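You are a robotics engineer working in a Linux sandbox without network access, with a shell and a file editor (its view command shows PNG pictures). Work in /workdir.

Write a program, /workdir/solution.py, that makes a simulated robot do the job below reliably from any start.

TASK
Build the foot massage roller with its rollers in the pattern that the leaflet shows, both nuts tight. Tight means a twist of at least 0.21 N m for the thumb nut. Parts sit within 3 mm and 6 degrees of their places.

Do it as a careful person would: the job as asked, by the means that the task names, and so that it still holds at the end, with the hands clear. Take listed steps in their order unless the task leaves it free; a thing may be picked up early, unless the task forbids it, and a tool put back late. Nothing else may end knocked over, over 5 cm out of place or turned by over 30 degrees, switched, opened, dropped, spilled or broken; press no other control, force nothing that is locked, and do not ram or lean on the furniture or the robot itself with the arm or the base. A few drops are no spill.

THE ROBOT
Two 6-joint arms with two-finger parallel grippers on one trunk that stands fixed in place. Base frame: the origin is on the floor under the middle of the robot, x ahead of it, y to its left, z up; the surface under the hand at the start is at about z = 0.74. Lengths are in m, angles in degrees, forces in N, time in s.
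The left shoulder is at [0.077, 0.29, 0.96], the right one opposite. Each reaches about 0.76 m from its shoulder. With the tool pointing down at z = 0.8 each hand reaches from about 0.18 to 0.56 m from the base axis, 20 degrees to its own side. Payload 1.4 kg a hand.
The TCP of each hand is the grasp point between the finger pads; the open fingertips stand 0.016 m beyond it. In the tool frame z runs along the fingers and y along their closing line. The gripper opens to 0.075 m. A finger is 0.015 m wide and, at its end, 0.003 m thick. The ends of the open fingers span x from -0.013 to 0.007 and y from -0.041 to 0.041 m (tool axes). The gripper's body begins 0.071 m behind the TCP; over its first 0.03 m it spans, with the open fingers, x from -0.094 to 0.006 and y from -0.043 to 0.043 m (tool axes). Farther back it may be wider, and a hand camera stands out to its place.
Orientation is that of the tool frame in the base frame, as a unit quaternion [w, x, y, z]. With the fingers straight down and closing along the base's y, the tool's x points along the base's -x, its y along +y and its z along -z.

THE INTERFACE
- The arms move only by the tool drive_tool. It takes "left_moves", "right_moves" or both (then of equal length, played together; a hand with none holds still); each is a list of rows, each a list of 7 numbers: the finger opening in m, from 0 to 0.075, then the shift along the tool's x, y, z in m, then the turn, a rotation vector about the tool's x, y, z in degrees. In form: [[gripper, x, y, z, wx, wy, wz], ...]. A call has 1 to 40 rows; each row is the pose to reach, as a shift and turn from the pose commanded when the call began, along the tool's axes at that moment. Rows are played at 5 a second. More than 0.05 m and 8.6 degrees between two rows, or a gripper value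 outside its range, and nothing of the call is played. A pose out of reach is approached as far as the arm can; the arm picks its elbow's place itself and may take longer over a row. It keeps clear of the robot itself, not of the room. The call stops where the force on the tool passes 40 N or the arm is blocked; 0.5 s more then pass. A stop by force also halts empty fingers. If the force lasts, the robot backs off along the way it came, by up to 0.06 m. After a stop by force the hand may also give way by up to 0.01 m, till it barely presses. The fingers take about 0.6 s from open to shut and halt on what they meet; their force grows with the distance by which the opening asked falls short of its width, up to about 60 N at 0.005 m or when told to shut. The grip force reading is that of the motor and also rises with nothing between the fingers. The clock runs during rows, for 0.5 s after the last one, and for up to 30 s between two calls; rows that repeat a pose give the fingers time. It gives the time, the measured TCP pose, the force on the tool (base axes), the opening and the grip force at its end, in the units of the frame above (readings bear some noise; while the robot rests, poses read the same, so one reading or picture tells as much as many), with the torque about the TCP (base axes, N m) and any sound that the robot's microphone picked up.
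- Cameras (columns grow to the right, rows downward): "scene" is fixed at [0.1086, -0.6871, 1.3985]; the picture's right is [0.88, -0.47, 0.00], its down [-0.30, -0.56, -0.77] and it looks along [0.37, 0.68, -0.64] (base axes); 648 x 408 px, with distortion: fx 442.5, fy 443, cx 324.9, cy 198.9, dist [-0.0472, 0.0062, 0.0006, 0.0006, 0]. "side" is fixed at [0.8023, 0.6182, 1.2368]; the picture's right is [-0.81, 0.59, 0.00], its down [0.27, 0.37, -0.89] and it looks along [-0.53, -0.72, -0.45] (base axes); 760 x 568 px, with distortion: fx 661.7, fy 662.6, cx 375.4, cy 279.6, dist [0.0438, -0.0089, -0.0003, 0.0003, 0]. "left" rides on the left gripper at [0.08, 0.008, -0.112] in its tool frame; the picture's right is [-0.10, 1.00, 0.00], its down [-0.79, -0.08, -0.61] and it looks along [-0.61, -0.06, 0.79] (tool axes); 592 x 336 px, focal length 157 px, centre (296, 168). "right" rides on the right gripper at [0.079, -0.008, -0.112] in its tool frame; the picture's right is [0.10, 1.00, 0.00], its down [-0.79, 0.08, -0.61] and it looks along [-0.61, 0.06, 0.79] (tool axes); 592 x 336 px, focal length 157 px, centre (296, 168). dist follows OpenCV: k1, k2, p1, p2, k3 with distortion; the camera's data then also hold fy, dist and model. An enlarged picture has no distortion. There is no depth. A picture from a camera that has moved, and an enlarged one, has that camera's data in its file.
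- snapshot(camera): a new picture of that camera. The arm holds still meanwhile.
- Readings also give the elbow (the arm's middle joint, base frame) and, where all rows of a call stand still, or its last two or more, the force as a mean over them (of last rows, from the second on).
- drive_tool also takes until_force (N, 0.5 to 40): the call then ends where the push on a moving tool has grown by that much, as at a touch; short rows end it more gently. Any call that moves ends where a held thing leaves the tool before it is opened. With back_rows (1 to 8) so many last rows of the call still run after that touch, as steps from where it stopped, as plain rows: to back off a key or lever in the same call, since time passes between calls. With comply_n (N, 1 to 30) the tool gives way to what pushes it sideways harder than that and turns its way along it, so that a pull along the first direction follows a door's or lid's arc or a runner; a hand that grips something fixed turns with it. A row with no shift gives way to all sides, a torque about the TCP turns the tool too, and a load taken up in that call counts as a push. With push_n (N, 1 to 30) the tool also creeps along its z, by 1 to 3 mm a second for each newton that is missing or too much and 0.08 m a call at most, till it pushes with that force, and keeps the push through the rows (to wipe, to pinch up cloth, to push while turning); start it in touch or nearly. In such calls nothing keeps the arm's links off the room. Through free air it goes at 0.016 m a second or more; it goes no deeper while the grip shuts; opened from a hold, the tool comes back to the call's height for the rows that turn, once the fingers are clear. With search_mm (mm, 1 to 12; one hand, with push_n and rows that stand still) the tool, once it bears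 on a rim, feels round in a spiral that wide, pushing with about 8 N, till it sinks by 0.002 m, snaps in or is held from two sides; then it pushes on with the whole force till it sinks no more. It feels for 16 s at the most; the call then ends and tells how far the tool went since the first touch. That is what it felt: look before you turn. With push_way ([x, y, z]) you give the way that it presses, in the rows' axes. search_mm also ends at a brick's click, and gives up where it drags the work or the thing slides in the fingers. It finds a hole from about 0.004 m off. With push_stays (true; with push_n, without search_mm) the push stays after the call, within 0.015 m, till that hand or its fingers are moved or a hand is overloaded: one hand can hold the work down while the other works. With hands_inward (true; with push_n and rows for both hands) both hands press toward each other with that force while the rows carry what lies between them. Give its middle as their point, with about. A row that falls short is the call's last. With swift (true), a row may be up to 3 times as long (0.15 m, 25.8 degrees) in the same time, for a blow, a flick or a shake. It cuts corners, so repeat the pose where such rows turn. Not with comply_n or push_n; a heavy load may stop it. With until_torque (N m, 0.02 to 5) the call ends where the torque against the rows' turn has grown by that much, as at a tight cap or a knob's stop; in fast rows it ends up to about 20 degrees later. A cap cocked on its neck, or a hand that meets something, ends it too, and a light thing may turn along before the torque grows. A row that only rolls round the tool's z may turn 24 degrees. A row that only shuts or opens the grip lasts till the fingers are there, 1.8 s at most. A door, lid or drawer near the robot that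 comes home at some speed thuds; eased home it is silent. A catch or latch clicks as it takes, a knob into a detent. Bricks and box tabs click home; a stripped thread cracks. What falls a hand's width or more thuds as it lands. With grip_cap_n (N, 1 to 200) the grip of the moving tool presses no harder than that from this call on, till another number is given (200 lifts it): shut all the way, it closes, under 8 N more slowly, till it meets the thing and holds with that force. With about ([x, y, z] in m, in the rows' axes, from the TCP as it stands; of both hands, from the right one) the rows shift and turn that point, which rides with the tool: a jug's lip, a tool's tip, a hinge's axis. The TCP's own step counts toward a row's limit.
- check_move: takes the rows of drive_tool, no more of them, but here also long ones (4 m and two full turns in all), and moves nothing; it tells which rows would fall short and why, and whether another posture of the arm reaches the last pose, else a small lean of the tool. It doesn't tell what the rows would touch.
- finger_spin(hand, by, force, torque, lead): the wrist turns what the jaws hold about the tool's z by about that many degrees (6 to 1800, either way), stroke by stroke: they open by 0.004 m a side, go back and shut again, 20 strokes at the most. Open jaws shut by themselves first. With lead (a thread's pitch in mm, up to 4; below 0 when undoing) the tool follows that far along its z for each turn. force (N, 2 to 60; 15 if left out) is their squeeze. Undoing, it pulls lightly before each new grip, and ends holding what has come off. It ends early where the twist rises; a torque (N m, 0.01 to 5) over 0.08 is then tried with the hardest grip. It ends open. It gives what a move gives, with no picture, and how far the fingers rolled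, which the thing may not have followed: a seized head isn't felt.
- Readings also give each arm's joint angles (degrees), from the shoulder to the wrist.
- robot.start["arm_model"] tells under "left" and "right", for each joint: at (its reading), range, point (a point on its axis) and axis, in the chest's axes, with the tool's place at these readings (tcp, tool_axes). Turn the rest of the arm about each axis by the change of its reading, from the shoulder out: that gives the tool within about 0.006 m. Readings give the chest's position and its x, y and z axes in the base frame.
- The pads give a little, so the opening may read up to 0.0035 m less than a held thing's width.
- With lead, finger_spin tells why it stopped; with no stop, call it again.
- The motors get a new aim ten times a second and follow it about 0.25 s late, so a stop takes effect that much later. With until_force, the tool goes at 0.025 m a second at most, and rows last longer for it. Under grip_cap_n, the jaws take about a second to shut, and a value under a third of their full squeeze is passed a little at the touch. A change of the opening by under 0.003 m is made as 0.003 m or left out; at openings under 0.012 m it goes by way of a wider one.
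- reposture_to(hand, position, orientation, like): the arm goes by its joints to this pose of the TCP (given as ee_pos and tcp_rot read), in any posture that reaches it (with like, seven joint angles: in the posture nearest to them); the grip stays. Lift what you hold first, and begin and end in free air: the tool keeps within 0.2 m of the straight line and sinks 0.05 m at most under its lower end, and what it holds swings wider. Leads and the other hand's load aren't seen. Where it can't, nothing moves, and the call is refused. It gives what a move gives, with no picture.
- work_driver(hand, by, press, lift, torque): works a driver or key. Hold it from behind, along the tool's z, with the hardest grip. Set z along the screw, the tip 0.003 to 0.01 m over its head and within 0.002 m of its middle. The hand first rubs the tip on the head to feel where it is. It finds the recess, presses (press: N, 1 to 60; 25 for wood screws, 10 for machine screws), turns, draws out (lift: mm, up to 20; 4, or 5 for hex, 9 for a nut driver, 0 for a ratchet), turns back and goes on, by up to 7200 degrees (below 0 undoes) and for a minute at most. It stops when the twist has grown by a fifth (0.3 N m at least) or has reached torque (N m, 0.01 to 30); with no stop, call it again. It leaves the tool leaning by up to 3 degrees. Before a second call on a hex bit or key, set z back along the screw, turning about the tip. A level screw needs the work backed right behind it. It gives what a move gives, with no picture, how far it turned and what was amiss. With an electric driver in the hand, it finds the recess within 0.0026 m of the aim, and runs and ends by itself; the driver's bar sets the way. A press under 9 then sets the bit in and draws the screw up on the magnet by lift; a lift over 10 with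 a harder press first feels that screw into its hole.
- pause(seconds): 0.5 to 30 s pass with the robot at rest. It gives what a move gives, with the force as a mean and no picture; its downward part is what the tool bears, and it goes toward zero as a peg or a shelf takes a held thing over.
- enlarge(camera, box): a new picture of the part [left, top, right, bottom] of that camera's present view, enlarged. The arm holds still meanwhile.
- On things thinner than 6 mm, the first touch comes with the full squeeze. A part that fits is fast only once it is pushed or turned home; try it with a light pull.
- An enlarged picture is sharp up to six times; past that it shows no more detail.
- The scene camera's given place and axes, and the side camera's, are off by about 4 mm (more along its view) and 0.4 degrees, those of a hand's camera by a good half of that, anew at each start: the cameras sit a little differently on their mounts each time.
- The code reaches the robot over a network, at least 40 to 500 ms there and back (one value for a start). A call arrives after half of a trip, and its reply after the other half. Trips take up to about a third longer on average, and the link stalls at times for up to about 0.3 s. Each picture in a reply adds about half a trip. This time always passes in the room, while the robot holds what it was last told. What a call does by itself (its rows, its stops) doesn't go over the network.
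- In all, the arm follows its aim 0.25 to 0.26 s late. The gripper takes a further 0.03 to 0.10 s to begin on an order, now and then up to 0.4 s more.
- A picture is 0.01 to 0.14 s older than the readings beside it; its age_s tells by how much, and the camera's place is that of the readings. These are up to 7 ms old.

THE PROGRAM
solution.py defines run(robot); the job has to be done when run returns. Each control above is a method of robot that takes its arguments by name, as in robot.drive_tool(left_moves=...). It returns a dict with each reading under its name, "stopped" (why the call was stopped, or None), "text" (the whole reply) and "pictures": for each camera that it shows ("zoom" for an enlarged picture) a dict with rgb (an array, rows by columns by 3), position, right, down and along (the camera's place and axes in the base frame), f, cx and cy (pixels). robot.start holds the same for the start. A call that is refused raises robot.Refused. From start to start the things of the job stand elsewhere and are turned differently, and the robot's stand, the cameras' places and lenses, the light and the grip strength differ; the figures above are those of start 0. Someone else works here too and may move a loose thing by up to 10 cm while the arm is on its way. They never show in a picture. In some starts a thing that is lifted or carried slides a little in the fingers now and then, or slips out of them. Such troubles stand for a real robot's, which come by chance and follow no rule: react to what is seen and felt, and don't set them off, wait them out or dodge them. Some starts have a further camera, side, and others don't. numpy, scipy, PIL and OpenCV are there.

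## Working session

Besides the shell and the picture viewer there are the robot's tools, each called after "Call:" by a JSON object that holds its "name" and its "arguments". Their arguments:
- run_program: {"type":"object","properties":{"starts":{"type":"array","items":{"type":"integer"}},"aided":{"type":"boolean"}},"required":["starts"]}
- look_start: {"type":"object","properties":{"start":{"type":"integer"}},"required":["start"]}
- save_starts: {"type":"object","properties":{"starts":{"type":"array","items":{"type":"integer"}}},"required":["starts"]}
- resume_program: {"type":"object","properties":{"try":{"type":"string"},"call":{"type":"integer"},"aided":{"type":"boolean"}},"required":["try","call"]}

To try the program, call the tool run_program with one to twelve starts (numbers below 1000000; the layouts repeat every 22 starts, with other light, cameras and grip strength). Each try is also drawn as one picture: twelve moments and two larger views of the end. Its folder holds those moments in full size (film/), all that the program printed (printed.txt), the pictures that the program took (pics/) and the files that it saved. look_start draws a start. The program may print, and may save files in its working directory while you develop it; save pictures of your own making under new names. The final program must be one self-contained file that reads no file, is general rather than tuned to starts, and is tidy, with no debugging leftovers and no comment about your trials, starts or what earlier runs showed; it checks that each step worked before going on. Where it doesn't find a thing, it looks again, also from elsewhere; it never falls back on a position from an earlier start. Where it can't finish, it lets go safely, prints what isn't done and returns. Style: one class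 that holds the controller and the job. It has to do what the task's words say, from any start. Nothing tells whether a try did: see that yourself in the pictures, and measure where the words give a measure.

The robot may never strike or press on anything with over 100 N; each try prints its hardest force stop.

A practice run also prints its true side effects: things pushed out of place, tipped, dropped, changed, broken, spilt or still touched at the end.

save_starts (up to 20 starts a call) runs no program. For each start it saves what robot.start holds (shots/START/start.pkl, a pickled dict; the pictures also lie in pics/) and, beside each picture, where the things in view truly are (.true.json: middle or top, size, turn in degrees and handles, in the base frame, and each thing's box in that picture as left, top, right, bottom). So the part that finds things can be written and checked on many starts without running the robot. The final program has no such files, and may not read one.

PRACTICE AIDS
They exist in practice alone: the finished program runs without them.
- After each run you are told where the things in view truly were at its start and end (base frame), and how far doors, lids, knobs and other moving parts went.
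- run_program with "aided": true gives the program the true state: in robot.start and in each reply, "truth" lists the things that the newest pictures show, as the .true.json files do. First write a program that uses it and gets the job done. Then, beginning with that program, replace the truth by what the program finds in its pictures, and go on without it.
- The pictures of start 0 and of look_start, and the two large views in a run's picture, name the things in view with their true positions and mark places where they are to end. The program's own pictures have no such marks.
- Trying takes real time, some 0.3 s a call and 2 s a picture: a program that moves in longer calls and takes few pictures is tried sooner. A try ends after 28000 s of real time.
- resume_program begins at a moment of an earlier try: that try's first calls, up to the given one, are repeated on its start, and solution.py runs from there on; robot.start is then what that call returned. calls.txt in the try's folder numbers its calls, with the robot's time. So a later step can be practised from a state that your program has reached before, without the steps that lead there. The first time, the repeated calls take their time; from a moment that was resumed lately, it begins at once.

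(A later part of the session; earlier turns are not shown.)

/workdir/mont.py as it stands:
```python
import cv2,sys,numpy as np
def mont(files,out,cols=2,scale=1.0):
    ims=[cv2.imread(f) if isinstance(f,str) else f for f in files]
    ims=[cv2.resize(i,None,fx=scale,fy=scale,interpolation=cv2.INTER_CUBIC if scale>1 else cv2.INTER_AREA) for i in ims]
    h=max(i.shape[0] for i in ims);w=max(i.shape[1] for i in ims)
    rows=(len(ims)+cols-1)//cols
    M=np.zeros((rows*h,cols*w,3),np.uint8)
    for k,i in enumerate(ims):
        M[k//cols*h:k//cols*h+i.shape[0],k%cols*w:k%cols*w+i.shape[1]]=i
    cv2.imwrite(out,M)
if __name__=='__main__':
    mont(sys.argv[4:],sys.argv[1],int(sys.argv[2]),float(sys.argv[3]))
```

```bash
cd /workdir && cat src/d_control.py src/e_job.py
```

```text
# ---------------------------------------------------------------------------- the robot

# How far each joint trails its command for friction.
FRICTION = np.radians([0.25, 0.9, 0.6, 0.55, 0.55, 0.45])
AHEAD_BOX = [148, 0, 444, 168]
FINGER_BOX = [222, 120, 370, 204]
HOVER = 0.05
ASSEMBLY = box_corners((-0.03, 0.03), (-0.11, 0.11), (-0.02, 0.14))

# Where the left hand looks from, as x and y from the frame, and yaw; the right one mirrors it.
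LOOKOUTS = ((-0.02, 0.02, -15), (-0.06, 0.1, -60), (-0.12, 0.06, 0), (-0.14, 0.2, 20),
            (-0.12, 0.33, -15), (-0.02, 0.33, 0), (0.05, 0.25, -10), (0.03, 0.1, 10))


class Setback(Exception):
    """A step did not work out."""


class RollerBuilder:
    """Drives the arms, keeps track of the kit and assembles it."""

    def __init__(self, robot):
        self.robot = robot
        self.reading = robot.start
        self.lenses = {name: picture(data) for name, data in robot.start["pictures"].items()}
        self.stands = {}
        for name in sorted(self.lenses.keys() - SIDE.keys()):
            p, R = stated_pose(robot.start["pictures"][name])
            self.stands[name] = Record(p=p, R=R, cov=spread(0.012, 0.8))
        self.arms = {hand: Record(hand=hand, command=self.joints(hand), aim=self.joints(hand),
                                  gap=MAX_GAP, errors=np.zeros(27), cov=np.diag(ERROR_SIGMA ** 2),
                                  friction=0.8 * FRICTION, mount=None, looked_from=np.zeros(6),
                                  held=None, grip=None)
                     for hand in SIDE}
        self.furniture = [body("table", TABLE_Z * Z), body("plate", (0.04, 0, 0.821)),
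                          body("mast", (-0.05, 0, 1.3))]
        self.frame = self.board = self.rack = None
        self.fixture, self.loose, self.built = [], [], []

    # ------------------------------------------------------------------------ readings

    def read_pose(self, hand):
        w, *xyz = self.reading[hand + "_tcp_rot"]
        return np.array(self.reading[hand + "_ee_pos"]), Rotation.from_quat([*xyz, w]).as_matrix()

    def joints(self, hand):
        """The joint angles that agree best with both their own readings and the tool's."""
        side = SIDE[hand]
        joints = np.radians(np.delete(self.reading[hand + "_joint angles"], 2) - [0, 0, 90, 90, 90, 0])
        joints *= [-side, 1, 1, 1, side, side]
        slope = jacobian(hand, joints)
        doubt = slope @ slope.T + np.diag([0.01, 0.01, 0.01, 2, 2, 2])
        return joints + slope.T @ np.linalg.solve(doubt, difference(self.read_pose(hand), forward(hand, joints)))

    def tool(self, arm):
        """Where the tool is."""
        return true_pose(arm.hand, self.joints(arm.hand), arm.errors)

    def aimed(self, arm):
        """Where the tool is meant to be."""
        return true_pose(arm.hand, arm.aim, arm.errors)

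    def opening(self, arm):
        return self.reading[arm.hand + "_finger_gap"]

    def other(self, arm):
        return next(other for other in self.arms.values() if other is not arm)

    def limb(self, arm, links=True, joints=None):
        """The solids of a hand and its arm, as they stand unless joint angles are given."""
        joints = self.joints(arm.hand) if joints is None else joints
        hand = moved_planes(gripper_shape(round(self.opening(arm) * 1000))[0],
                            true_pose(arm.hand, joints, arm.errors))
        return np.r_[hand, arm_solids(arm.hand, joints, arm.errors)] if links else hand

    def everything(self, *but):
        return [thing for thing in self.furniture + self.fixture + self.loose + self.built
                if thing not in but]

    def obstacles(self, arm, *but):
        return np.r_[solids(self.everything(arm.held, *but)), self.limb(self.other(arm))]

    # ------------------------------------------------------------------------ moving

    def play(self, arm, path, **options):
        """Commands one set of joint angles after another; tells why it stopped, if it did."""
        for first in range(0, len(path), 40):
            chunk = path[first:first + 40]
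            back = invert(forward(arm.hand, arm.command))
            moves = [compose(back, forward(arm.hand, joints)) for joints in chunk]
            rows = [np.r_[arm.gap, p, np.degrees(rotvec(R))].tolist() for p, R in moves]
            self.reading = self.robot.drive_tool(**{arm.hand + "_moves": rows}, **options)
            if arm.held:
                arm.held.p, arm.held.R = compose(self.tool(arm), arm.grip)
            if self.reading["stopped"]:
                arm.command = arm.aim = self.joints(arm.hand)
                return self.reading["stopped"]
            arm.command = chunk[-1]
        return None

    def glide(self, arm, pose, speed=0.05, free=True):
        """Moves in a straight line, each joint's command leading by its friction.

        A move through free air also teaches how far the joints trail.
        """
        start, here = self.tool(arm), self.joints(arm.hand)
        way = difference(pose, start)
        count = 1 + int(max(norm(way[:3]) / (0.2 * speed), norm(way[3:]) / 0.1))
        path = np.array([joints_for(arm.hand, (start[0] + s * way[:3], rotation(s * way[3:]) @ start[1]),
                                    arm.errors) for s in np.minimum(np.arange(1, count + 2) / count, 1)])
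        lead = np.clip((path - here) / 0.0015, -1, 1)
        stopped = self.play(arm, path + arm.friction * lead)
        if stopped:
            raise Setback(f"the {arm.hand} hand was stopped: {stopped}")
        arm.aim = path[-1]
        if free:
            short = (arm.aim - self.joints(arm.hand)) * (np.abs(lead[-1]) == 1)
            arm.command = arm.command - 0.3 * np.clip(short, -0.005, 0.005)
            arm.friction = np.clip(arm.friction + 0.1 * short * lead[-1], 0.4 * FRICTION, 1.3 * FRICTION)

    def route(self, arm, goal):
        """The lowest way to the goal that keeps the hand and its load clear of everything."""
        planes, points = self.obstacles(arm), gripper_shape(round(self.opening(arm) * 1000))[1]
        if arm.held:
            points = np.r_[points, arm.grip[0] + surface(arm.held.kind) @ arm.grip[1].T]
        ends = [forward(arm.hand, joints) for joints in (arm.command, goal)]
        shape, options = patches(points), []
        for height in np.arange(min(p[2] for p, _ in ends), 1.15, 0.025):
            vias = [within_range(inverse(arm.hand, np.r_[p[:2], max(p[2], height)], R))
                    for p, R in ends]
            stations = [arm.command, *vias, goal]
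            poses = [true_pose(arm.hand, joints, arm.errors)
                     for joints in [arm.command, *joint_path(arm.hand, stations, 0.015, 5)]]
            room = np.array([clearance(shape, pose, planes) for pose in poses])
            places = np.array([p[:2] for p, _ in poses])
            need = np.minimum(*[room[k] - 0.003 + 0.3 * norm(places - places[k]) for k in (0, -1)])
            options.append(((room - np.minimum(need, 0.025)).min(), stations))
            if options[-1][0] >= 0:
                break
        return joint_path(arm.hand, max(options, key=lambda option: option[0])[1])

    def travel(self, arm, goal):
        stopped = self.play(arm, [*self.route(arm, goal), goal, goal])
        if stopped:
            raise Setback(f"the {arm.hand} arm was stopped on its way: {stopped}")
        arm.aim = goal
        if np.abs(self.joints(arm.hand) - goal).max() > math.radians(4):
            arm.command = arm.aim = self.joints(arm.hand)
            raise Setback(f"the {arm.hand} arm fell short of its goal")

    def stance(self, arm, p, yaw, least_tilt=0):
        """Joint angles that put the hand at a place, tilted no more than their range demands."""
        for tilt in range(least_tilt, 90, 3):
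            joints = joints_for(arm.hand, (np.array(p), attitude(yaw, tilt)), arm.errors)
            if joint_room(joints) > 5:
                return joints
        raise Setback(f"a place is out of the {arm.hand} hand's reach")

    def aside(self, arm):
        """The joint angles at which an idle arm is out of the way and watches the frame."""
        side = SIDE[arm.hand]
        return self.stance(arm, (0.35, np.clip(self.frame.p[1] + 0.3 * side, -0.37, 0.37), 1.0), -50 * side, 45)

    def rest(self, arm):
        if np.abs(self.joints(arm.hand) - self.aside(arm)).max() > 0.15:
            self.travel(arm, self.aside(arm))

    # ------------------------------------------------------------------------ looking

    def enlarged(self, camera, box):
        return self.robot.enlarge(camera=camera, box=box)["pictures"]["zoom"]

    def view(self, camera, *regions, ahead=True):
        """New pictures by one camera: close-ups of the regions, and what is ahead of a hand."""
        arm = self.arms.get(camera)
        view = self.hand_view(arm, self.joints(camera)) if arm else Record(**vars(self.stands[camera]))
        boxes = [box_around(self.lenses[camera], view, points) for points in regions]
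        boxes = [box for box in [AHEAD_BOX if arm and ahead else None, *boxes] if box]
        taken = [self.enlarged(camera, box) for box in boxes]
        if arm and taken:
            read = compose(stated_pose(taken[-1]), invert(arm.mount))
            view = self.hand_view(arm, inverse(camera, *read))
        view.camera, view.pictures = camera, [picture(data) for data in taken]
        view.cov = view.prior = view.cov + spread(0.00015, 0.015)
        view.blockers = self.blockers(camera)
        return view

    def blockers(self, camera):
        return np.concatenate([self.limb(arm, hand != camera) for hand, arm in self.arms.items()])

    def hand_view(self, arm, joints):
        """Where a hand's camera is expected; a joint that has moved has lost its known play."""
        keep = np.ones(27)
        keep[PLAY] = np.exp(-np.abs(joints - arm.looked_from) / 0.01)
        arm.looked_from, arm.errors = joints, arm.errors * keep
        arm.cov = arm.cov * np.outer(keep, keep) + np.diag((1 - keep ** 2) * ERROR_SIGMA ** 2)
        pose = camera_pose(arm.hand, joints, arm.errors, arm.mount)
        slope = np.array([difference(camera_pose(arm.hand, joints, arm.errors + nudge, arm.mount), pose)
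                          for nudge in 1e-5 * np.eye(27)]).T / 1e-5
        return Record(p=pose[0], R=pose[1], cov=slope @ arm.cov @ slope.T, slope=slope)

    def learn(self, view):
        """Corrects a camera's stand or arm by where a fit has put its view."""
        arm = self.arms.get(view.camera)
        if not arm:
            self.stands[view.camera] = Record(p=view.p, R=view.R, cov=view.cov)
            return
        gain = arm.cov @ view.slope.T @ np.linalg.inv(view.prior)
        expected = camera_pose(arm.hand, arm.looked_from, arm.errors, arm.mount)
        arm.errors = arm.errors + gain @ difference((view.p, view.R), expected)
        arm.cov = arm.cov - gain @ (view.prior - view.cov) @ gain.T

    def register(self, view):
        """Fits a view to the fixture and learns from that, unless they do not match."""
        reach = 2 * math.sqrt(np.trace(view.cov[:3, :3]) + 0.1 * np.trace(view.cov[3:, 3:]))
        expected = pose_of(view)
        fit([view], self.fixture, self.everything(), narrowing(np.clip(reach, 0.0015, 0.008)))
        seen = sum(thing.seen for thing in self.fixture)
        view.trusted = sum(thing.seen * thing.support for thing in self.fixture) > 0.45 * seen + 5
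        if view.trusted:
            self.learn(view)
        else:
            view.p, view.R = expected
        view.cov = None
        return view

    def find_fixture(self):
        """Finds the frame, with the board and the rack that belong to it, in the fixed cameras."""
        for _ in range(3):
            start = np.array([0.47, 0, 0])
            self.fixture = [body("frame", start + BASE_TOP * Z), body("board", start + BOARD_Z * Z),
                            body("rack", start + [0.08, -0.222, BOARD_Z + 0.015])]
            self.frame, self.board, self.rack = self.fixture
            region = box_corners((0.25, 0.65), (-0.3, 0.3), (BOARD_Z, STUD_TOP))
            views = [self.view(camera, region) for camera in self.stands]
            seek(views, self.fixture, [], grid(0.18, 0.26, 0, step=0.012),
                 [rot_z(a) for a in np.radians(range(-15, 16, 3))], 0.012)
            if seek(views, self.fixture, [], grid(0.015, 0.015, 0, step=0.003),
                    [rot_z(a) for a in np.radians(np.arange(-3, 3.1, 0.5))], 0.005) > 0.25:
                return
        raise Setback("the base frame is not in view")

    def calibrate(self, arm):
        """Finds how the camera sits on the hand, then roughly how far the arm's readings are off."""
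        data = self.enlarged(arm.hand, FINGER_BOX)
        arm.mount = p, R = compose(invert(self.read_pose(arm.hand)), stated_pose(data))
        view = Record(p=p, R=R, cov=spread(0.003, 0.25), pictures=[picture(data)], blockers=solids([]))
        tips = body("fingertips", np.zeros(3))
        seek([view], [tips], [], grid(0.006, 0.006, 0.009, step=0.001) @ R.T, [np.eye(3)], 0.001)
        view.p, tips.p = p - tips.p, np.zeros(3)
        fit([view], [tips], [], narrowing(0.0015))
        on_hand = slice(MOUNT.start, AIM.stop)
        arm.errors[on_hand] = difference((view.p, view.R), arm.mount)
        arm.cov[on_hand, on_hand] = view.cov + spread(0.0004, 0)

        view = self.view(arm.hand)
        wrist = chain(arm.hand, arm.looked_from)[0][4]
        for span, step in ((0.15, 0.025), (0.03, 0.008)):
            turn = best_view_turn(view, self.fixture, wrist, span, step)
            view.p, view.R = wrist + turn @ (view.p - wrist), turn @ view.R
        return self.register(view)

    # ------------------------------------------------------------------------ planning

    def strain(self, arm, pose):
        """How awkward a tool pose is for an arm; endless if it is out of reach."""
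        joints = inverse(arm.hand, pose[0] - arm.errors[ROOT], pose[1]) - arm.errors[OFFSET]
        room = joint_room(joints)
        return 10 / (min(room, 30) - 3) + 0.5 * np.sum(joints[4:] ** 2) if room > 5 else math.inf

    def holds(self, thing, lifts, *but):
        """The best way to hold a part where it is, for each hand and style of grasp.

        The hand comes down through the lifts; it has to get to the second and may stop short of
        any later one, at a cost.
        """
        best, shape = {}, patches(gripper_shape(round(2000 * thing.half[0]) + 10)[1])
        for arm in self.arms.values():
            other = self.other(arm)
            planes = np.r_[solids(self.everything(thing, *but)), self.limb(other, joints=self.aside(other))]
            options = [(self.strain(arm, raised(pose, lifts[0])), style, pose) for style, pose in grasps(thing)]
            for strain, style, pose in sorted(options, key=lambda option: option[0]):
                key, room = (arm.hand, style), 0.03
                for lift in lifts:
                    strain = max(strain, self.strain(arm, raised(pose, lift))) if strain < math.inf else strain
                    cost = strain + abs(style[0] - 25) / 50 + 100 * style[1]
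                    if cost + 0.006 / room >= (best[key].cost if key in best else math.inf):
                        break
                    room = clearance(shape, raised(pose, lift), planes, room)
                    if room < 0.002:
                        break
                    cost += 0.006 / room + lift / 0.025
                    if lift < lifts[0] and (key not in best or cost < best[key].cost):
                        best[key] = Record(arm=arm, style=style, pose=pose, lift=lift, cost=cost)
        return best
```

```bash
cd /workdir && cat src/f_survey.py src/g_hands.py; cat x3.py spy.py harness.py mk.sh rs.sh
```

```text
    # ------------------------------------------------------------------------ surveying

    def look_from(self, arm, p, yaw, least_tilt=0):
        self.rest(self.other(arm))
        self.travel(arm, self.stance(arm, p, yaw, least_tilt))

    def sweep(self):
        """Views of the whole work place, from the fixed cameras and from both hands."""
        middle, views = self.frame.p, []
        for arm in self.arms.values():
            side = SIDE[arm.hand]
            for k, (x, y, yaw) in enumerate(LOOKOUTS):
                self.look_from(arm, middle + [x, side * y, 0.2], side * yaw, 20 * (k < 2))
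                views.append(self.register(self.view(arm.hand)) if arm.mount else self.calibrate(arm))
            self.rest(arm)
        strips = [middle + box_corners((-0.22, 0.17), (y - 0.14, y + 0.14), (-0.03, 0.02))
                  for y in (-0.27, 0, 0.27)]
        fixed = [self.register(self.view(camera, *strips, middle + ASSEMBLY)) for camera in self.stands]
        return views + [view for view in fixed if view.trusted]

    def read_leaflet(self):
        """The pattern of rollers, once two looks at the leaflet agree on it."""
        patterns, foot = [], self.frame.p + [0.16, 0, 0]
        for arm, offset in itertools.product(self.arms.values(), (0.02, 0.05, 0.09, 0.14)):
            p = np.array([min(foot[0] - 0.22, 0.44), SIDE[arm.hand] * offset, 1.06])
            self.look_from(arm, p, heading(foot + 0.07 * X - p), 53)
            view = self.view(arm.hand)
            leaflet = find_leaflet(view, self.board)
            if leaflet:
                foot = leaflet.p
                view = self.view(arm.hand, drawn_rollers(leaflet).reshape(-1, 3), ahead=False)
                pattern = read_pattern(view, leaflet, self.fixture)
                if pattern and pattern in patterns:
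                    self.furniture.append(leaflet)
                    return pattern
                patterns.append(pattern)
        raise Setback("the leaflet could not be read")

    def prepare(self):
        self.find_fixture()
        views = self.sweep()
        self.pattern = self.read_leaflet()
        self.furniture += find_cloth(views, self.board)
        self.loose = [body("axle", self.rack.p + self.rack.R @ [0, y, 0.047]) for y in RACK_SEATS]
        self.loose += find_parts(views, [*np.ravel(self.pattern), "rail", "nut", "nut"], self.board,
                                 self.everything(), self.board.p, (0.23, 0.44))

    # ------------------------------------------------------------------------ handling

    def miss(self, arm, pose, points):
        """How far the points, which ride with the tool, are from where this pose would put them."""
        way = difference(self.tool(arm), pose)
        return max(*norm((way[:3] + np.cross(way[3:], points - pose[0])) * [1, 1, 0.3]), 0.04 * norm(way[3:]))

    def settle(self, arm, pose, points, tolerance):
        for _ in range(5):
            self.glide(arm, pose)
            if self.miss(arm, pose, points) < tolerance:
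                break

    def squeeze(self, arm, gap):
        arm.gap = gap
        self.play(arm, [arm.command] * 2)

    def choose(self, seat):
        """A part for the seat, how to take it and how to put it there."""
        lifts = (seat.entry + 0.02, *np.arange(0, max(seat.entry - 0.015, 0.001), 0.012)[::-1])
        puts, options = self.holds(seat, lifts), []
        for thing in self.loose:
            if thing.kind == seat.kind:
                options += [(take.cost + puts[key].cost, thing, take, puts[key])
                            for key, take in self.holds(thing, (HOVER, 0)).items() if key in puts]
        if not options:
            raise Setback(f"no {seat.kind} can be brought to its place")
        return min(options, key=lambda option: option[0])[1:]

    def pick(self, thing, hold):
        arm, before = hold.arm, pose_of(thing)
        width = 2 * thing.half[0]
        self.rest(self.other(arm))
        arm.gap = width + 0.01
        self.travel(arm, joints_for(arm.hand, raised(hold.pose, HOVER), arm.errors))
        view = self.register(self.view(arm.hand, around(thing, 0.02)))
        racked = thing.kind == "axle" and is_upright(thing)
        self.score = pin_down([view], thing, self.everything(thing), 0.001 if racked else 0.006)
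        if self.score < SEEN:
            raise Setback(f"the {thing.kind} is no longer where it was")
        pose = compose(pose_of(thing), compose(invert(before), hold.pose))
        self.glide(arm, raised(pose, 0.7 * HOVER))
        self.settle(arm, pose, pose[0][None], 0.001)
        grip = compose(invert(self.tool(arm)), pose_of(thing))
        self.squeeze(arm, 0)
        if not width - 0.005 < self.opening(arm) < width + 0.002:
            raise Setback(f"the {thing.kind} was not gripped properly")
        arm.held, arm.grip = thing, (grip[0] * [1, 0, 1], grip[1])
        self.glide(arm, raised(self.tool(arm), HOVER))

    def inspect(self, seat):
        """Views of a seat from every camera that sees it, by which the axles' lean is measured."""
        region = seat.p * [1, 1, 0] + box_corners((-0.03, 0.03), np.array([-1, 1]) * (0.03 + seat.half[1]),
                                                  (BOARD_Z, 0.93))
        cameras = [camera for camera, stand in self.stands.items()
                   if in_sight(stand.p, region, self.blockers(camera)).sum() > 3]
        views = [self.register(self.view(camera, region, ahead=False)) for camera in (*self.arms, *cameras)]
        views = [view for view in views if view.trusted or view.camera in self.arms]
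        axles = [thing for thing in self.built if thing.kind == "axle"]
        for axle in axles:
            axle.p, axle.R = pose_of(axle.seat)
            axle.cov = spread(0.0001, [0.9, 0.9, 0], lever=0.054 * Z)
        if axles:
            fit(views, axles, self.everything(), narrowing(0.0025))
        return views

    def measure_grip(self, arm, views):
        """Finds how the held part sits between the fingers."""
        held, (p, R) = arm.held, self.tool(arm)
        seek(views, [held], self.everything(held), grid(0.01, 0.0015, 0.01, step=0.0015) @ R.T,
             [rotation(a * R[:, 1]) for a in np.radians(np.arange(-12, 13, 1.5))], 0.0015, 8)
        held.cov = spread(0.002, [2, 2, 2 * (held.kind == "rail")], held.R)
        fit(views, [held], self.everything(), narrowing(0.0018))
        arm.grip = compose(invert((p, R)), pose_of(held))

    def tool_for(self, arm, seat, lift):
        """The tool pose that brings the held part in line with its seat, so far above it."""
        turn = np.eye(3)
        for k in (1, 2) if seat.kind == "rail" else (2,):
            axis = turn @ arm.held.R[:, k]
            turn = swing(axis * np.sign(axis @ seat.R[:, k]), seat.R[:, k]) @ turn
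        return compose((seat.p + lift * seat.R[:, 2], turn @ arm.held.R), invert(arm.grip))

    def line_up(self, arm, seat):
        """Brings the held part right over its seat, by what the cameras see of both."""
        lift = seat.entry + 0.004
        for _ in range(5):
            self.measure_grip(arm, self.inspect(seat))
            if seat.axle:
                seat.p, seat.R = seat.axle.p + (seat.p - seat.axle.p)[2] * seat.axle.R[:, 2], seat.axle.R
            mouths = seat.p + np.array([(0, y, lift - seat.half[2])
                                        for y in (STUD_SEATS if seat.kind == "rail" else (0,))]) @ seat.R.T
            goal = self.tool_for(arm, seat, lift)
            if self.miss(arm, goal, mouths) < seat.tolerance:
                return
            self.settle(arm, goal, mouths, 0.7 * seat.tolerance)

    def lower(self, arm, seat, lift):
        """Lowers the held part along its seat's axis; tells if it got that far."""
        height = (arm.held.p - seat.p) @ seat.R[:, 2]
        p, R = self.tool(arm)
        self.glide(arm, (p + (lift - height) * seat.R[:, 2], R), 0.025, free=False)
        return (arm.held.p - seat.p) @ seat.R[:, 2] < lift + 0.004

    def insert(self, hold, seat):
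        arm = hold.arm
        self.travel(arm, joints_for(arm.hand, raised(hold.pose, seat.entry + 0.015), arm.errors))
        stops = [*np.arange(seat.entry - 0.009, hold.lift, -0.025), hold.lift]
        for _ in range(6):
            self.line_up(arm, seat)
            if all(self.lower(arm, seat, lift) for lift in stops):
                return
            self.glide(arm, self.tool_for(arm, seat, seat.entry + 0.006))
        raise Setback(f"the {seat.kind} does not go into its place")

    def release(self, arm, seat):
        thing, arm.held = arm.held, None
        self.squeeze(arm, 2 * thing.half[0] + 0.008)
        self.glide(arm, raised(self.tool(arm), max(0.93 - self.tool(arm)[0][2], 0.03)), 0.1)
        thing.p, thing.R, thing.seat = seat.p, seat.R, seat
        self.loose.remove(thing)
        self.built.append(thing)

    def seat(self, kind, y, floor, peak, axle=None):
        """A place on the frame: the part rests on the floor and meets its counterpart at the peak."""
        seat = body(kind, self.frame.p + self.frame.R @ (y * Y), self.frame.R)
        seat.p[2] = floor + seat.half[2]
        seat.entry, seat.axle, seat.tolerance = peak - floor, axle, 0.0013 if axle else 0.0008
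        return seat

def mount(b, seat):
    mark(b)
    thing, take, put = b.choose(seat); b.pick(thing, take); mark(b, 'held'); b.insert(put, seat); b.release(put.arm, seat)
    V = b.inspect(seat); thing.cov = spread(.0005, .5); fit(V, [thing], b.everything(), narrowing(.001))
    note(b, 'left', (thing.p - seat.p) * 1e3, thing.R[:2, 2] * 57.3, thing.seen, thing.support, likeness(V, thing.kind, thing.p[None], [thing.R], solids([]), .001).item())
    return thing
def main(robot):
    b = B(robot); b.prepare(); note(b, b.pattern, len(b.loose), b.frame.p * 1e3, list(b.stands))
    A = [mount(b, b.seat('axle', y, .755, BASE_TOP)) for y in AXLE_SEATS]
    for k, kinds in enumerate(b.pattern):
        for kind, y, a in zip(kinds, AXLE_SEATS, A): mount(b, b.seat(kind, y, BASE_TOP + .032 * k, AXLE_TOP, a))
    mount(b, b.seat('rail', 0, SHOULDER_Z, STUD_TOP))
    mark(b)

def feel(b, arm, seat, *more):
    h = arm.hand
    note(b, *more, 'off', (arm.held.p - seat.p) * 1e3 if arm.held else '', 'lag', difference(b.tool(arm), b.aimed(arm)) * MM, b.reading[h + '_wrist_force'], b.opening(arm) * 1e3)
def tr(b, thing):
    if not b.robot.truth: return ''
    t = min(b.robot.truth, key=lambda t: norm(t['centre'] - thing.p)); return t['centre'], t['tilt']
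class B(RollerBuilder):
    def choose(b, seat):
        r = thing, take, put = super().choose(seat)
        note(b, 'choose', thing.kind, (thing.p - b.frame.p), take.arm.hand, take.style, take.cost, put.cost, put.lift, round(heading(put.pose[1][:, 1]) - 90)); return r
    def pick(b, thing, hold):
        p = thing.p
        try: super().pick(thing, hold)
        finally: note(b, 'pick', getattr(b, 'score', 0), b.opening(hold.arm) * 1e3)
    def measure_grip(b, arm, views):
        t = arm.held; p = pose_of(t); super().measure_grip(arm, views)
        note(b, ' seen', [v.camera[:2] + '?' * (not v.trusted) for v in views], difference(pose_of(t), p) * MM, t.seen, t.support)
    def settle(b, arm, pose, points, tol):
        n = b.robot.n; m = b.miss(arm, pose, points); super().settle(arm, pose, points, tol); note(b, ' settle', m * 1e3, b.robot.n - n, b.miss(arm, pose, points) * 1e3)
    def lower(b, arm, seat, lift):
        r = super().lower(arm, seat, lift); feel(b, arm, seat, ' lower', lift * 1e3, r); return r

import pickle, time, traceback, base64, zlib
np.set_printoptions(precision=2, suppress=True, linewidth=200)
MM = np.array([1e3] * 3 + [57.3] * 3)
STATE = None
class Logged:
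    def __init__(s, robot):
        s._r = robot; s.Refused = robot.Refused; s.start = robot.start; s.log = [('start', {}, s.pack(robot.start))]; s.n = 0; s.truth = []
    def pack(s, r):
        r = {k: v for k, v in r.items() if k not in ('scene', 'side', 'left', 'right', 'zoom')}
        r['pictures'] = {c: {**p, 'rgb': cv2.imencode('.png', p['rgb'], [cv2.IMWRITE_PNG_COMPRESSION, 1])[1]} for c, p in r.get('pictures', {}).items()}
        return r
    def add(s, *e):
        s.n += 1
        if s.n % 40 == 0: s.flush(s.n - 40); s.log = []
        s.log.append(e)
    def flush(s, i): pickle.dump(s.log, open('log%04d.pkl' % i, 'wb'))
    def __getattr__(s, name):
        def f(**k):
            try: r = getattr(s._r, name)(**k)
            except s.Refused as e:
                s.add(name, k, {'refused': str(e)}); raise
            s.truth = r.get('truth') or s.truth
            s.add(name, k, s.pack(r)); return r
        return f
STATES = {}; NOTES = []
def dumps(b):
    d = {k: v for k, v in vars(b).items() if k not in ('robot', 'reading', 'views')}
    d['lenses'] = {c: Record(f=l.f, centre=l.centre, size=l.size) for c, l in b.lenses.items()}
    d['stands'] = {c: Record(p=l.p, R=l.R, cov=l.cov) for c, l in b.stands.items()}
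    return zlib.compress(pickle.dumps(d))
def mark(b, label=''):
    STATES[b.robot.n] = dumps(b); note(b, 'MARK', label)
def note(b, *a):
    NOTES.append(f"{b.robot.n} t{b.reading['time_s']:.0f} " + ' '.join(f'{x:.2f}' if isinstance(x, float) else str(x) for x in a))
def restore(cls, robot, state=None):
    b = cls.__new__(cls); vars(b).update(pickle.loads(zlib.decompress(state or base64.b64decode(STATE)))); b.robot = robot; b.reading = robot.start
    if 'time_s' not in b.reading or 'left_ee_pos' not in b.reading: b.reading = robot.pause(seconds=.5)
    return b
def run(robot):
    r = Logged(robot); t = time.time()
    try: main(r)
    except Exception as e: print(repr(e)); NOTES.append(traceback.format_exc()[-900:])
    print('calls', r.n, 'real', round(time.time() - t), 'cpu', round(time.process_time()))
    r.flush(r.n // 40 * 40); pickle.dump(STATES, open('states.pkl', 'wb')); open('notes.txt', 'w').write('\n'.join(NOTES) + '\n')
#!/bin/bash
cd /workdir; ./build.sh; cat core.py harness.py spy.py $1 > solution.py; python3 -m py_compile solution.py
#!/bin/bash
# rs.sh experiment run call
cd /workdir; ./mk.sh $1; python3 -c "
import pickle,base64
print('STATE =',base64.b64encode(pickle.load(open('runs/$2/states.pkl','rb'))[$3]))" >> solution.py
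```

```bash
cd /workdir && cat src/c_finding.py dv.py; cat py build.sh; ls runs runs/016_start17
```

```text
# ---------------------------------------------------------------------------- finding the parts

# Log colour of each kind against the board, and in print against the paper:
# red less green, green less blue, half the brightness.
COLOURS = {"ribbed": (0.22, 0.38, 0.05), "fluted": (-0.38, 0.36, -0.2),
           "knobbly": (0.33, 0.23, -0.3), "nut": (0, 0, -0.3)}
PRINTED = {"ribbed": (0.18, 0.27, -0.37), "fluted": (-0.31, 0.26, -0.52), "knobbly": (0.2, 0.12, -0.6)}
SEEN = 0.43


def floor_at(board, places):
    """Height of the board or the table under each place."""
    slab = SHAPES["board"][0]
    local = (places - board.p) @ board.R - slab.at
    return np.where(np.all(np.abs(local[..., :2]) < slab.half[:2] + 0.002, axis=-1), BOARD_Z, TABLE_Z)


def is_upright(thing):
    return abs(thing.R[2, 2]) > 0.7


def resting(board, kind, places, R):
    """The centres of a part that rests at the places."""
    lifted = floor_at(board, places) + SHAPES[kind][0].half[2 if abs(R[2, 2]) > 0.7 else 0]
    return places * [1, 1, 0] + lifted[..., None] * Z


def likeness(views, kind, centres, turns, planes, tolerance):
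    """How well a part would match the pictures, for each turn and each of the centres."""
    total, count = np.zeros((2, len(turns), len(centres)))
    part = SHAPES[kind][0]
    for view in views:
        for pic in view.pictures:
            shown = within(pic, project(pic, (centres - view.p) @ view.R), 8)
            shown[shown] = in_sight(view.p, centres[shown], np.r_[planes, view.blockers])
            if not shown.any():
                continue
            middle = centres[shown].mean(0)
            for k, R in enumerate(turns):
                if part.rim is None:
                    points, tangent = round_outline(part, centres[shown], R[:, 2], view.p)[:2]
                else:
                    points, tangent = (each[::3] for each in flat_outline(part, middle, R, view.p)[:2])
                    points = points - middle + centres[shown, None]
                score, inside = agreement(pic, (points - view.p) @ view.R, tangent @ view.R,
                                          blur_for(pic, norm(middle - view.p), tolerance))
                total[k, shown] += score.mean(1)
                count[k, shown] += inside.mean(1)
    return total / (count + 0.3)


def showing(views, point):
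    """The views, with only those pictures that the point lies in."""
    narrowed = [Record(**{**vars(view), "cov": None, "pictures": [
        pic for pic in view.pictures if within(pic, project(pic, (point - view.p) @ view.R))]})
        for view in views]
    return [view for view in narrowed if view.pictures]


def shade(view, pic, points, planes):
    """The log colour of those of the points that the picture shows."""
    pixels = project(pic, (points - view.p) @ view.R)
    shown = within(pic, pixels) & in_sight(view.p, points, np.r_[planes, view.blockers])
    return np.log(look_up(pic.rgb, pixels[shown]).mean(0) + 10) if shown.sum() > 8 else None


def colour_of(views, thing, board, planes):
    spots = board.p + grid(0.11, 0.31, 0, step=0.02) @ board.R.T
    found = []
    for view in showing(views, thing.p):
        for pic in view.pictures:
            own, grey = (shade(view, pic, points, planes)
                         for points in (thing.p + 0.7 * surface(thing.kind) @ thing.R.T, spots))
            if own is not None and grey is not None:
                found.append(own - grey)
    return np.median(found or [np.zeros(3)], axis=0)


def nearest_colour(colour, palette):
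    """How far a colour is from the nearest in the palette, and that one's kind."""
    r, g, b = colour
    return min((norm(np.array([r - g, g - b, (r + g + b) / 6]) - known), kind) for kind, known in palette.items())


def pin_down(views, thing, scenery, span):
    """Refines a resting part's place and direction; tells how surely it is there, up to 1."""
    views, planes = showing(views, thing.p), solids(scenery)
    step = 0 if thing.kind != "rail" and is_upright(thing) else 0.003 / thing.half.max()
    turns = [rot_z(a) @ thing.R for a in np.unique(step * np.arange(-8, 9))]
    centres = thing.p + grid(span, span, 0, step=0.002)
    scores = likeness(views, thing.kind, centres, turns, planes, 0.002)
    thing.p, thing.R = centres[scores.max(0).argmax()], turns[scores.max(1).argmax()]
    thing.cov = spread([span / 3, span / 3, 0.0001], [0.01, 0.01, math.degrees(step)])
    fit(views, [thing], scenery, narrowing(0.002))
    thing.cov = None
    return (likeness(views, thing.kind, thing.p[None], [thing.R], planes, 0.001).item() + thing.support) / 2


def candidates(views, kind, turns, places, board, scenery, step):
    """The places and turns at which a part matches better than nearby, best first."""
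    planes = solids(scenery)
    places = places[distances(resting(board, "ribbed", places, np.eye(3)), planes) > 0.008]
    places = resting(board, kind, places, turns[0])
    scores = likeness(views, kind, places, turns, planes, step)
    best = scores.max(0)
    while best.max() > 0.1:
        k = best.argmax()
        yield body(kind, places[k], turns[scores[:, k].argmax()])
        best[norm(places - places[k]) < 0.02] = 0


def find_parts(views, wanted, board, scenery, middle, spans):
    """Those of the wanted kinds (one entry a part) that rest within the spans about the middle."""
    wanted, found, rated = list(wanted), [], []
    flat = [rot_z(a) for a in np.radians(range(0, 180, 10))]
    lying = [R @ rot_y(math.pi / 2) for R in flat]
    for kinds, turns, step, least in (
            (("rail",), flat, 0.014, 0.55), (ROLLERS, flat[:1], 0.006, 0.55),
            (("nut",), flat[:1], 0.006, 0.55), (ROLLERS, lying[::3], 0.004, SEEN),
            (("axle",), lying, 0.008, SEEN), (("nut",), lying[::3], 0.006, SEEN)):
        missing = sum(kind in kinds for kind in wanted)
        beside, places = scenery + found, middle + grid(*spans, 0, step=step)
        for thing in itertools.islice(candidates(views, kinds[0], turns, places, board, beside, step),
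                                      missing and missing + 14):
            if thing.kind in COLOURS:
                thing.kind = nearest_colour(colour_of(views, thing, board, solids(beside)), COLOURS)[1]
            if thing.kind in kinds:
                rated.append((pin_down(views, thing, beside, step + 0.003), thing))
        for score, thing in sorted(rated, key=lambda entry: -entry[0]):
            if score > least and thing.kind in wanted and distances(thing.p[None], solids(found))[0] > 0.009:
                wanted.remove(thing.kind)
                found.append(thing)
    return found


def find_cloth(views, board):
    """Stumps that cover what is bright yellow on the table."""
    places = board.p + grid(0.3, 0.66, 0, step=0.03)
    votes = np.zeros(len(places))
    for view in views:
        for pic in view.pictures:
            pixels = project(pic, (places - view.p) @ view.R)
            r, g, b = np.log(look_up(cv2.blur(pic.rgb, (5, 5)), pixels) + 10.0).T
            shown = within(pic, pixels) & in_sight(view.p, places, view.blockers)
            votes += shown * np.where((g - b > 0.75) & (r > g), 1, -2)
    return [body("cloth", p + 0.01 * Z) for p in places[(votes > 0) & (floor_at(board, places) < BOARD_Z)]]


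def find_leaflet(view, board):
    """The leaflet that leans behind the board, or None."""
    leaflet = body("leaflet", board.p + board.R @ [0.22, 0, -0.01], board.R @ rot_y(-math.radians(60)))
    for span, step, degrees in ((0.16, 0.012, 24), (0.016, 0.004, 4)):
        seek([view], [leaflet], [], grid(0.7 * span, span, 0, step=step),
             [rot_z(a) for a in np.radians(np.linspace(-degrees, degrees, 13))], step)
    leaflet.cov = spread(0.006, 1.5)
    fit([view], [leaflet], [], narrowing(0.005))
    leaflet.cov = None
    whole = all(showing([view], corner) for corner in around(leaflet, 0))
    return leaflet if whole and leaflet.support > 0.55 else None


def drawn_rollers(leaflet):
    """Where the leaflet's picture of the finished thing shows each roller, by layer and axle."""
    return np.array([[leaflet.p + leaflet.R @ [0.0396 + 0.0094 * layer - 0.004 * k, 0.1193 - 0.0129 * k, 0]
                      for k in range(len(AXLE_SEATS))] for layer in range(3)])


def read_pattern(view, leaflet, scenery):
    """The kinds of roller in the leaflet, by layer and axle, or None unless all are plain to see."""
    patch = grid(0.0019, 0.0025, 0, step=0.0006) @ leaflet.R.T
    spots, planes, readings = drawn_rollers(leaflet), solids(scenery), []
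    for shift in grid(0.005, 0.005, 0, step=0.0015) @ leaflet.R.T:
        paper, *shades = (shade(view, view.pictures[-1], spot + shift + patch, planes)
                          for spot in (spots[0, 0] + 0.035 * leaflet.R[:, 1], *spots.reshape(-1, 3)))
        if all(colour is not None for colour in (paper, *shades)):
            doubts, kinds = zip(*[nearest_colour(colour - paper, PRINTED) for colour in shades])
            readings.append((max(doubts), np.reshape(kinds, spots.shape[:2]).tolist()))
    return min(readings)[1] if readings and min(readings)[0] < 0.13 else None
from core import *
import pickle,json,time,sys
from mont import mont
np.set_printoptions(precision=2,suppress=True,linewidth=200)
def load(run): return pickle.load(open(f'runs/{run}/log.pkl','rb'))
def data(p):
    p=dict(p);p['rgb']=cv2.imdecode(p['png'],1)[...,::-1];return p
def mkview(d,cov=None):
    p,R=stated_pose(d);return Record(p=p,R=R,cov=cov,pictures=[picture(d)],blockers=np.zeros((0,18,4)))
def draw(view,things,scenery=(),k=0,s=1):
    pic=view.pictures[k];im=cv2.resize(pic.rgb[...,::-1],None,fx=s,fy=s,interpolation=cv2.INTER_CUBIC)
    if not things: return im
    P,T=visible_outline(view,things,scenery);l=(P-view.p)@view.R;u=project(pic,l);t=image_direction(l,T@view.R)
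    for a,b,ok in zip((u+.5)*s-.5,t,within(pic,u)):
        if ok: cv2.line(im,tuple(((a-b*1.5)*16).astype(int)),tuple(((a+b*1.5)*16).astype(int)),(255,0,255),1,cv2.LINE_AA,4)
    return im
def truth(s):
    return json.load(open(f'shots/{s%22}/pics/000_scene.true.json'))['things']
def truth(s):
    import glob
    T={}
    for f in sorted(glob.glob(f'shots/{s%22}/pics/*.true.json')):
        for t in json.load(open(f))['things']: T[(t['name'],tuple(t['centre']))]=t
    return list(T.values())
def origin(s):
    ax=[t['centre'] for t in truth(s) if 'axle' in t['name']]
    return np.array([ax[0][0]-.08,max(a[1] for a in ax)+.15,0])
def fixture(o):
    return [body('frame',o+BASE_TOP*Z),body('board',o+BOARD_Z*Z),body('rack',o+[.08,-.222,BOARD_Z+.015])]
import glob
class End(BaseException): pass
class Replay:
    class Refused(Exception): pass
    def __init__(s,run,stop=None):
        s.files=sorted(glob.glob(f'runs/{run}/log0*.pkl')+glob.glob(f'runs/{run}/log[1-9]*.pkl'));s.i=0;s.ch=None;s.stop=stop;s.start=s.unpack(s.get(0)[2])
    def get(s,i):
        if i//40>=len(s.files): raise End()
        if s.ch!=i//40: s.ch=i//40;s.buf=pickle.load(open(s.files[s.ch],'rb'))
        if i%40>=len(s.buf): raise End()
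        return s.buf[i%40]
    def all(s):
        for i in range(10**6):
            try: yield (i,*s.get(i))
            except End: return
    def unpack(s,r):
        if 'refused' in r: raise s.Refused(r['refused'])
        return {**r,'pictures':{c:{**p,'rgb':cv2.imdecode(p['rgb'],1)} for c,p in r['pictures'].items()}}
    def __getattr__(s,name):
        def f(**k):
            s.i+=1
            if s.stop and s.i>=s.stop: raise End()
            n,kk,r=s.get(s.i)
            if n!=name or kk.get('camera')!=k.get('camera'): print('DIVERGED',s.i,n,name);raise End()
            return s.unpack(r)
        return f
def crop(v,k,things,centre,r=.028,size=200,scenery=()):
    pic=v.pictures[k];l=(centre-v.p)@v.R;u=project(pic,l)
    if not within(pic,u,5): return None
    s=size/2/(r*pic.f/l[2]);M=np.array([[s,0,size/2-s*u[0]],[0,s,size/2-s*u[1]]])
    im=cv2.warpAffine(pic.rgb[...,::-1],M,(size,size),flags=cv2.INTER_CUBIC)
    if things:
        P,T=visible_outline(v,things,scenery)
        for a in project(pic,(P-v.p)@v.R)*s+M[:,2]:
            if abs(a).max()<1e4: cv2.circle(im,tuple((a*16).astype(int)),16,(255,0,255),-1,cv2.LINE_AA,4)
    return im
def true_things(s,F):
    out=[]
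    for t in truth(s):
        if 'roller' in t['name']:
            R=F[0].R@rot_z(math.radians(t['yaw']+90))@rot_y(math.pi/2) if t['tilt'] else np.eye(3)
            out.append(body('axle' if 'axle' in t['name'] else t['name'].split()[0],F[0].R@(t['centre']-origin(s))+F[0].p*[1,1,0],R))
    return out
def plot(series,w=420,h=200,ylim=None,xlim=None,label=''):
    im=np.full((h,w,3),255,np.uint8);S=[np.array(s,float) if np.ndim(s)==2 else np.c_[np.arange(len(s)),s] for s in series];A=np.concatenate(S)
    lo=np.nanmin(A,0);hi=np.nanmax(A,0)
    if ylim: lo[1],hi[1]=ylim
    if xlim: lo[0],hi[0]=xlim
    f=lambda P:np.c_[(P[:,0]-lo[0])/(hi[0]-lo[0]+1e-9)*(w-10)+5,h-5-(P[:,1]-lo[1])/(hi[1]-lo[1]+1e-9)*(h-10)].astype(np.int32)
    cv2.polylines(im,[f(np.array([[lo[0],0],[hi[0],0]]))],0,(200,200,200))
    for s,c in zip(S,itertools.cycle([(200,0,0),(0,0,220),(0,150,0),(0,0,0),(200,0,200),(0,150,200)])): cv2.polylines(im,[f(s)],0,c,1,cv2.LINE_AA)
    cv2.putText(im,f'{label} y {lo[1]:.2f}..{hi[1]:.2f} x {lo[0]:.1f}..{hi[0]:.1f}',(4,12),0,.4,(0,0,0));cv2.rectangle(im,(0,0),(w-1,h-1),(0,0,0));return im
def jlog(run,h):
    R=Replay(run)
    def rp(r):
        w,*xyz=r[h+'_tcp_rot'];return np.array(r[h+'_ee_pos']),Rotation.from_quat([*xyz,w]).as_matrix()
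    cmd=rp(R.start);O=[]
    for i,n,k,r in R.all():
        if n=='drive_tool' and h+'_moves' in k:
            m=k[h+'_moves'][-1];cmd=compose(cmd,(np.array(m[1:4]),rotation(np.radians(m[4:]))))
            O.append((i,np.degrees(inverse(h,*cmd)),np.degrees(inverse(h,*rp(r))),r[h+'_joint angles']))
    return [np.array(c) for c in zip(*O)]
def play(run,x,g):
    for f in ('harness.py','spy.py',x): exec(open(f).read(),g)
    R=Replay(run);R.truth=[];type(R).n=property(lambda s:s.i)
    st=[l for l in open(f'runs/{run}/solution.py') if l.startswith("STATE = b")]
    if st: exec(st[0],g)
    try: g['main'](R)
    except (End,Setback) as e: print('end',e)
def sheet(ims,h=336,cols=2): mont([cv2.resize(i,(i.shape[1]*h//i.shape[0],h),interpolation=cv2.INTER_AREA) for i in ims],'tmp/m0.png',cols)
#!/bin/bash
PYTHONPATH=$PYTHONPATH:/workdir exec python3 "$@"
#!/bin/bash
cd /workdir; cat src/[a-z]_*.py > core.py
runs:
003_start0
004_start1
004_start2
004_start25
005_start0
005_start3
006_start0
006_start5
007_start0
007_start5
008_start0
008_start21
009_start0
009_start21
010_start0
010_start5
011_start12
011_start14
011_start17
011_start18
011_start2
011_start9
012_start0
012_start18
013_start0
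013_start7
014_start7
015_start0
015_start17
015_start18
015_start2
016_start0
016_start17
016_start18
016_start2

runs/016_start17:
calls.txt
film
film.png
log0000.pkl
log0040.pkl
log0080.pkl
log0120.pkl
log0160.pkl
notes.txt
pics
printed.txt
solution.py
states.pkl
```

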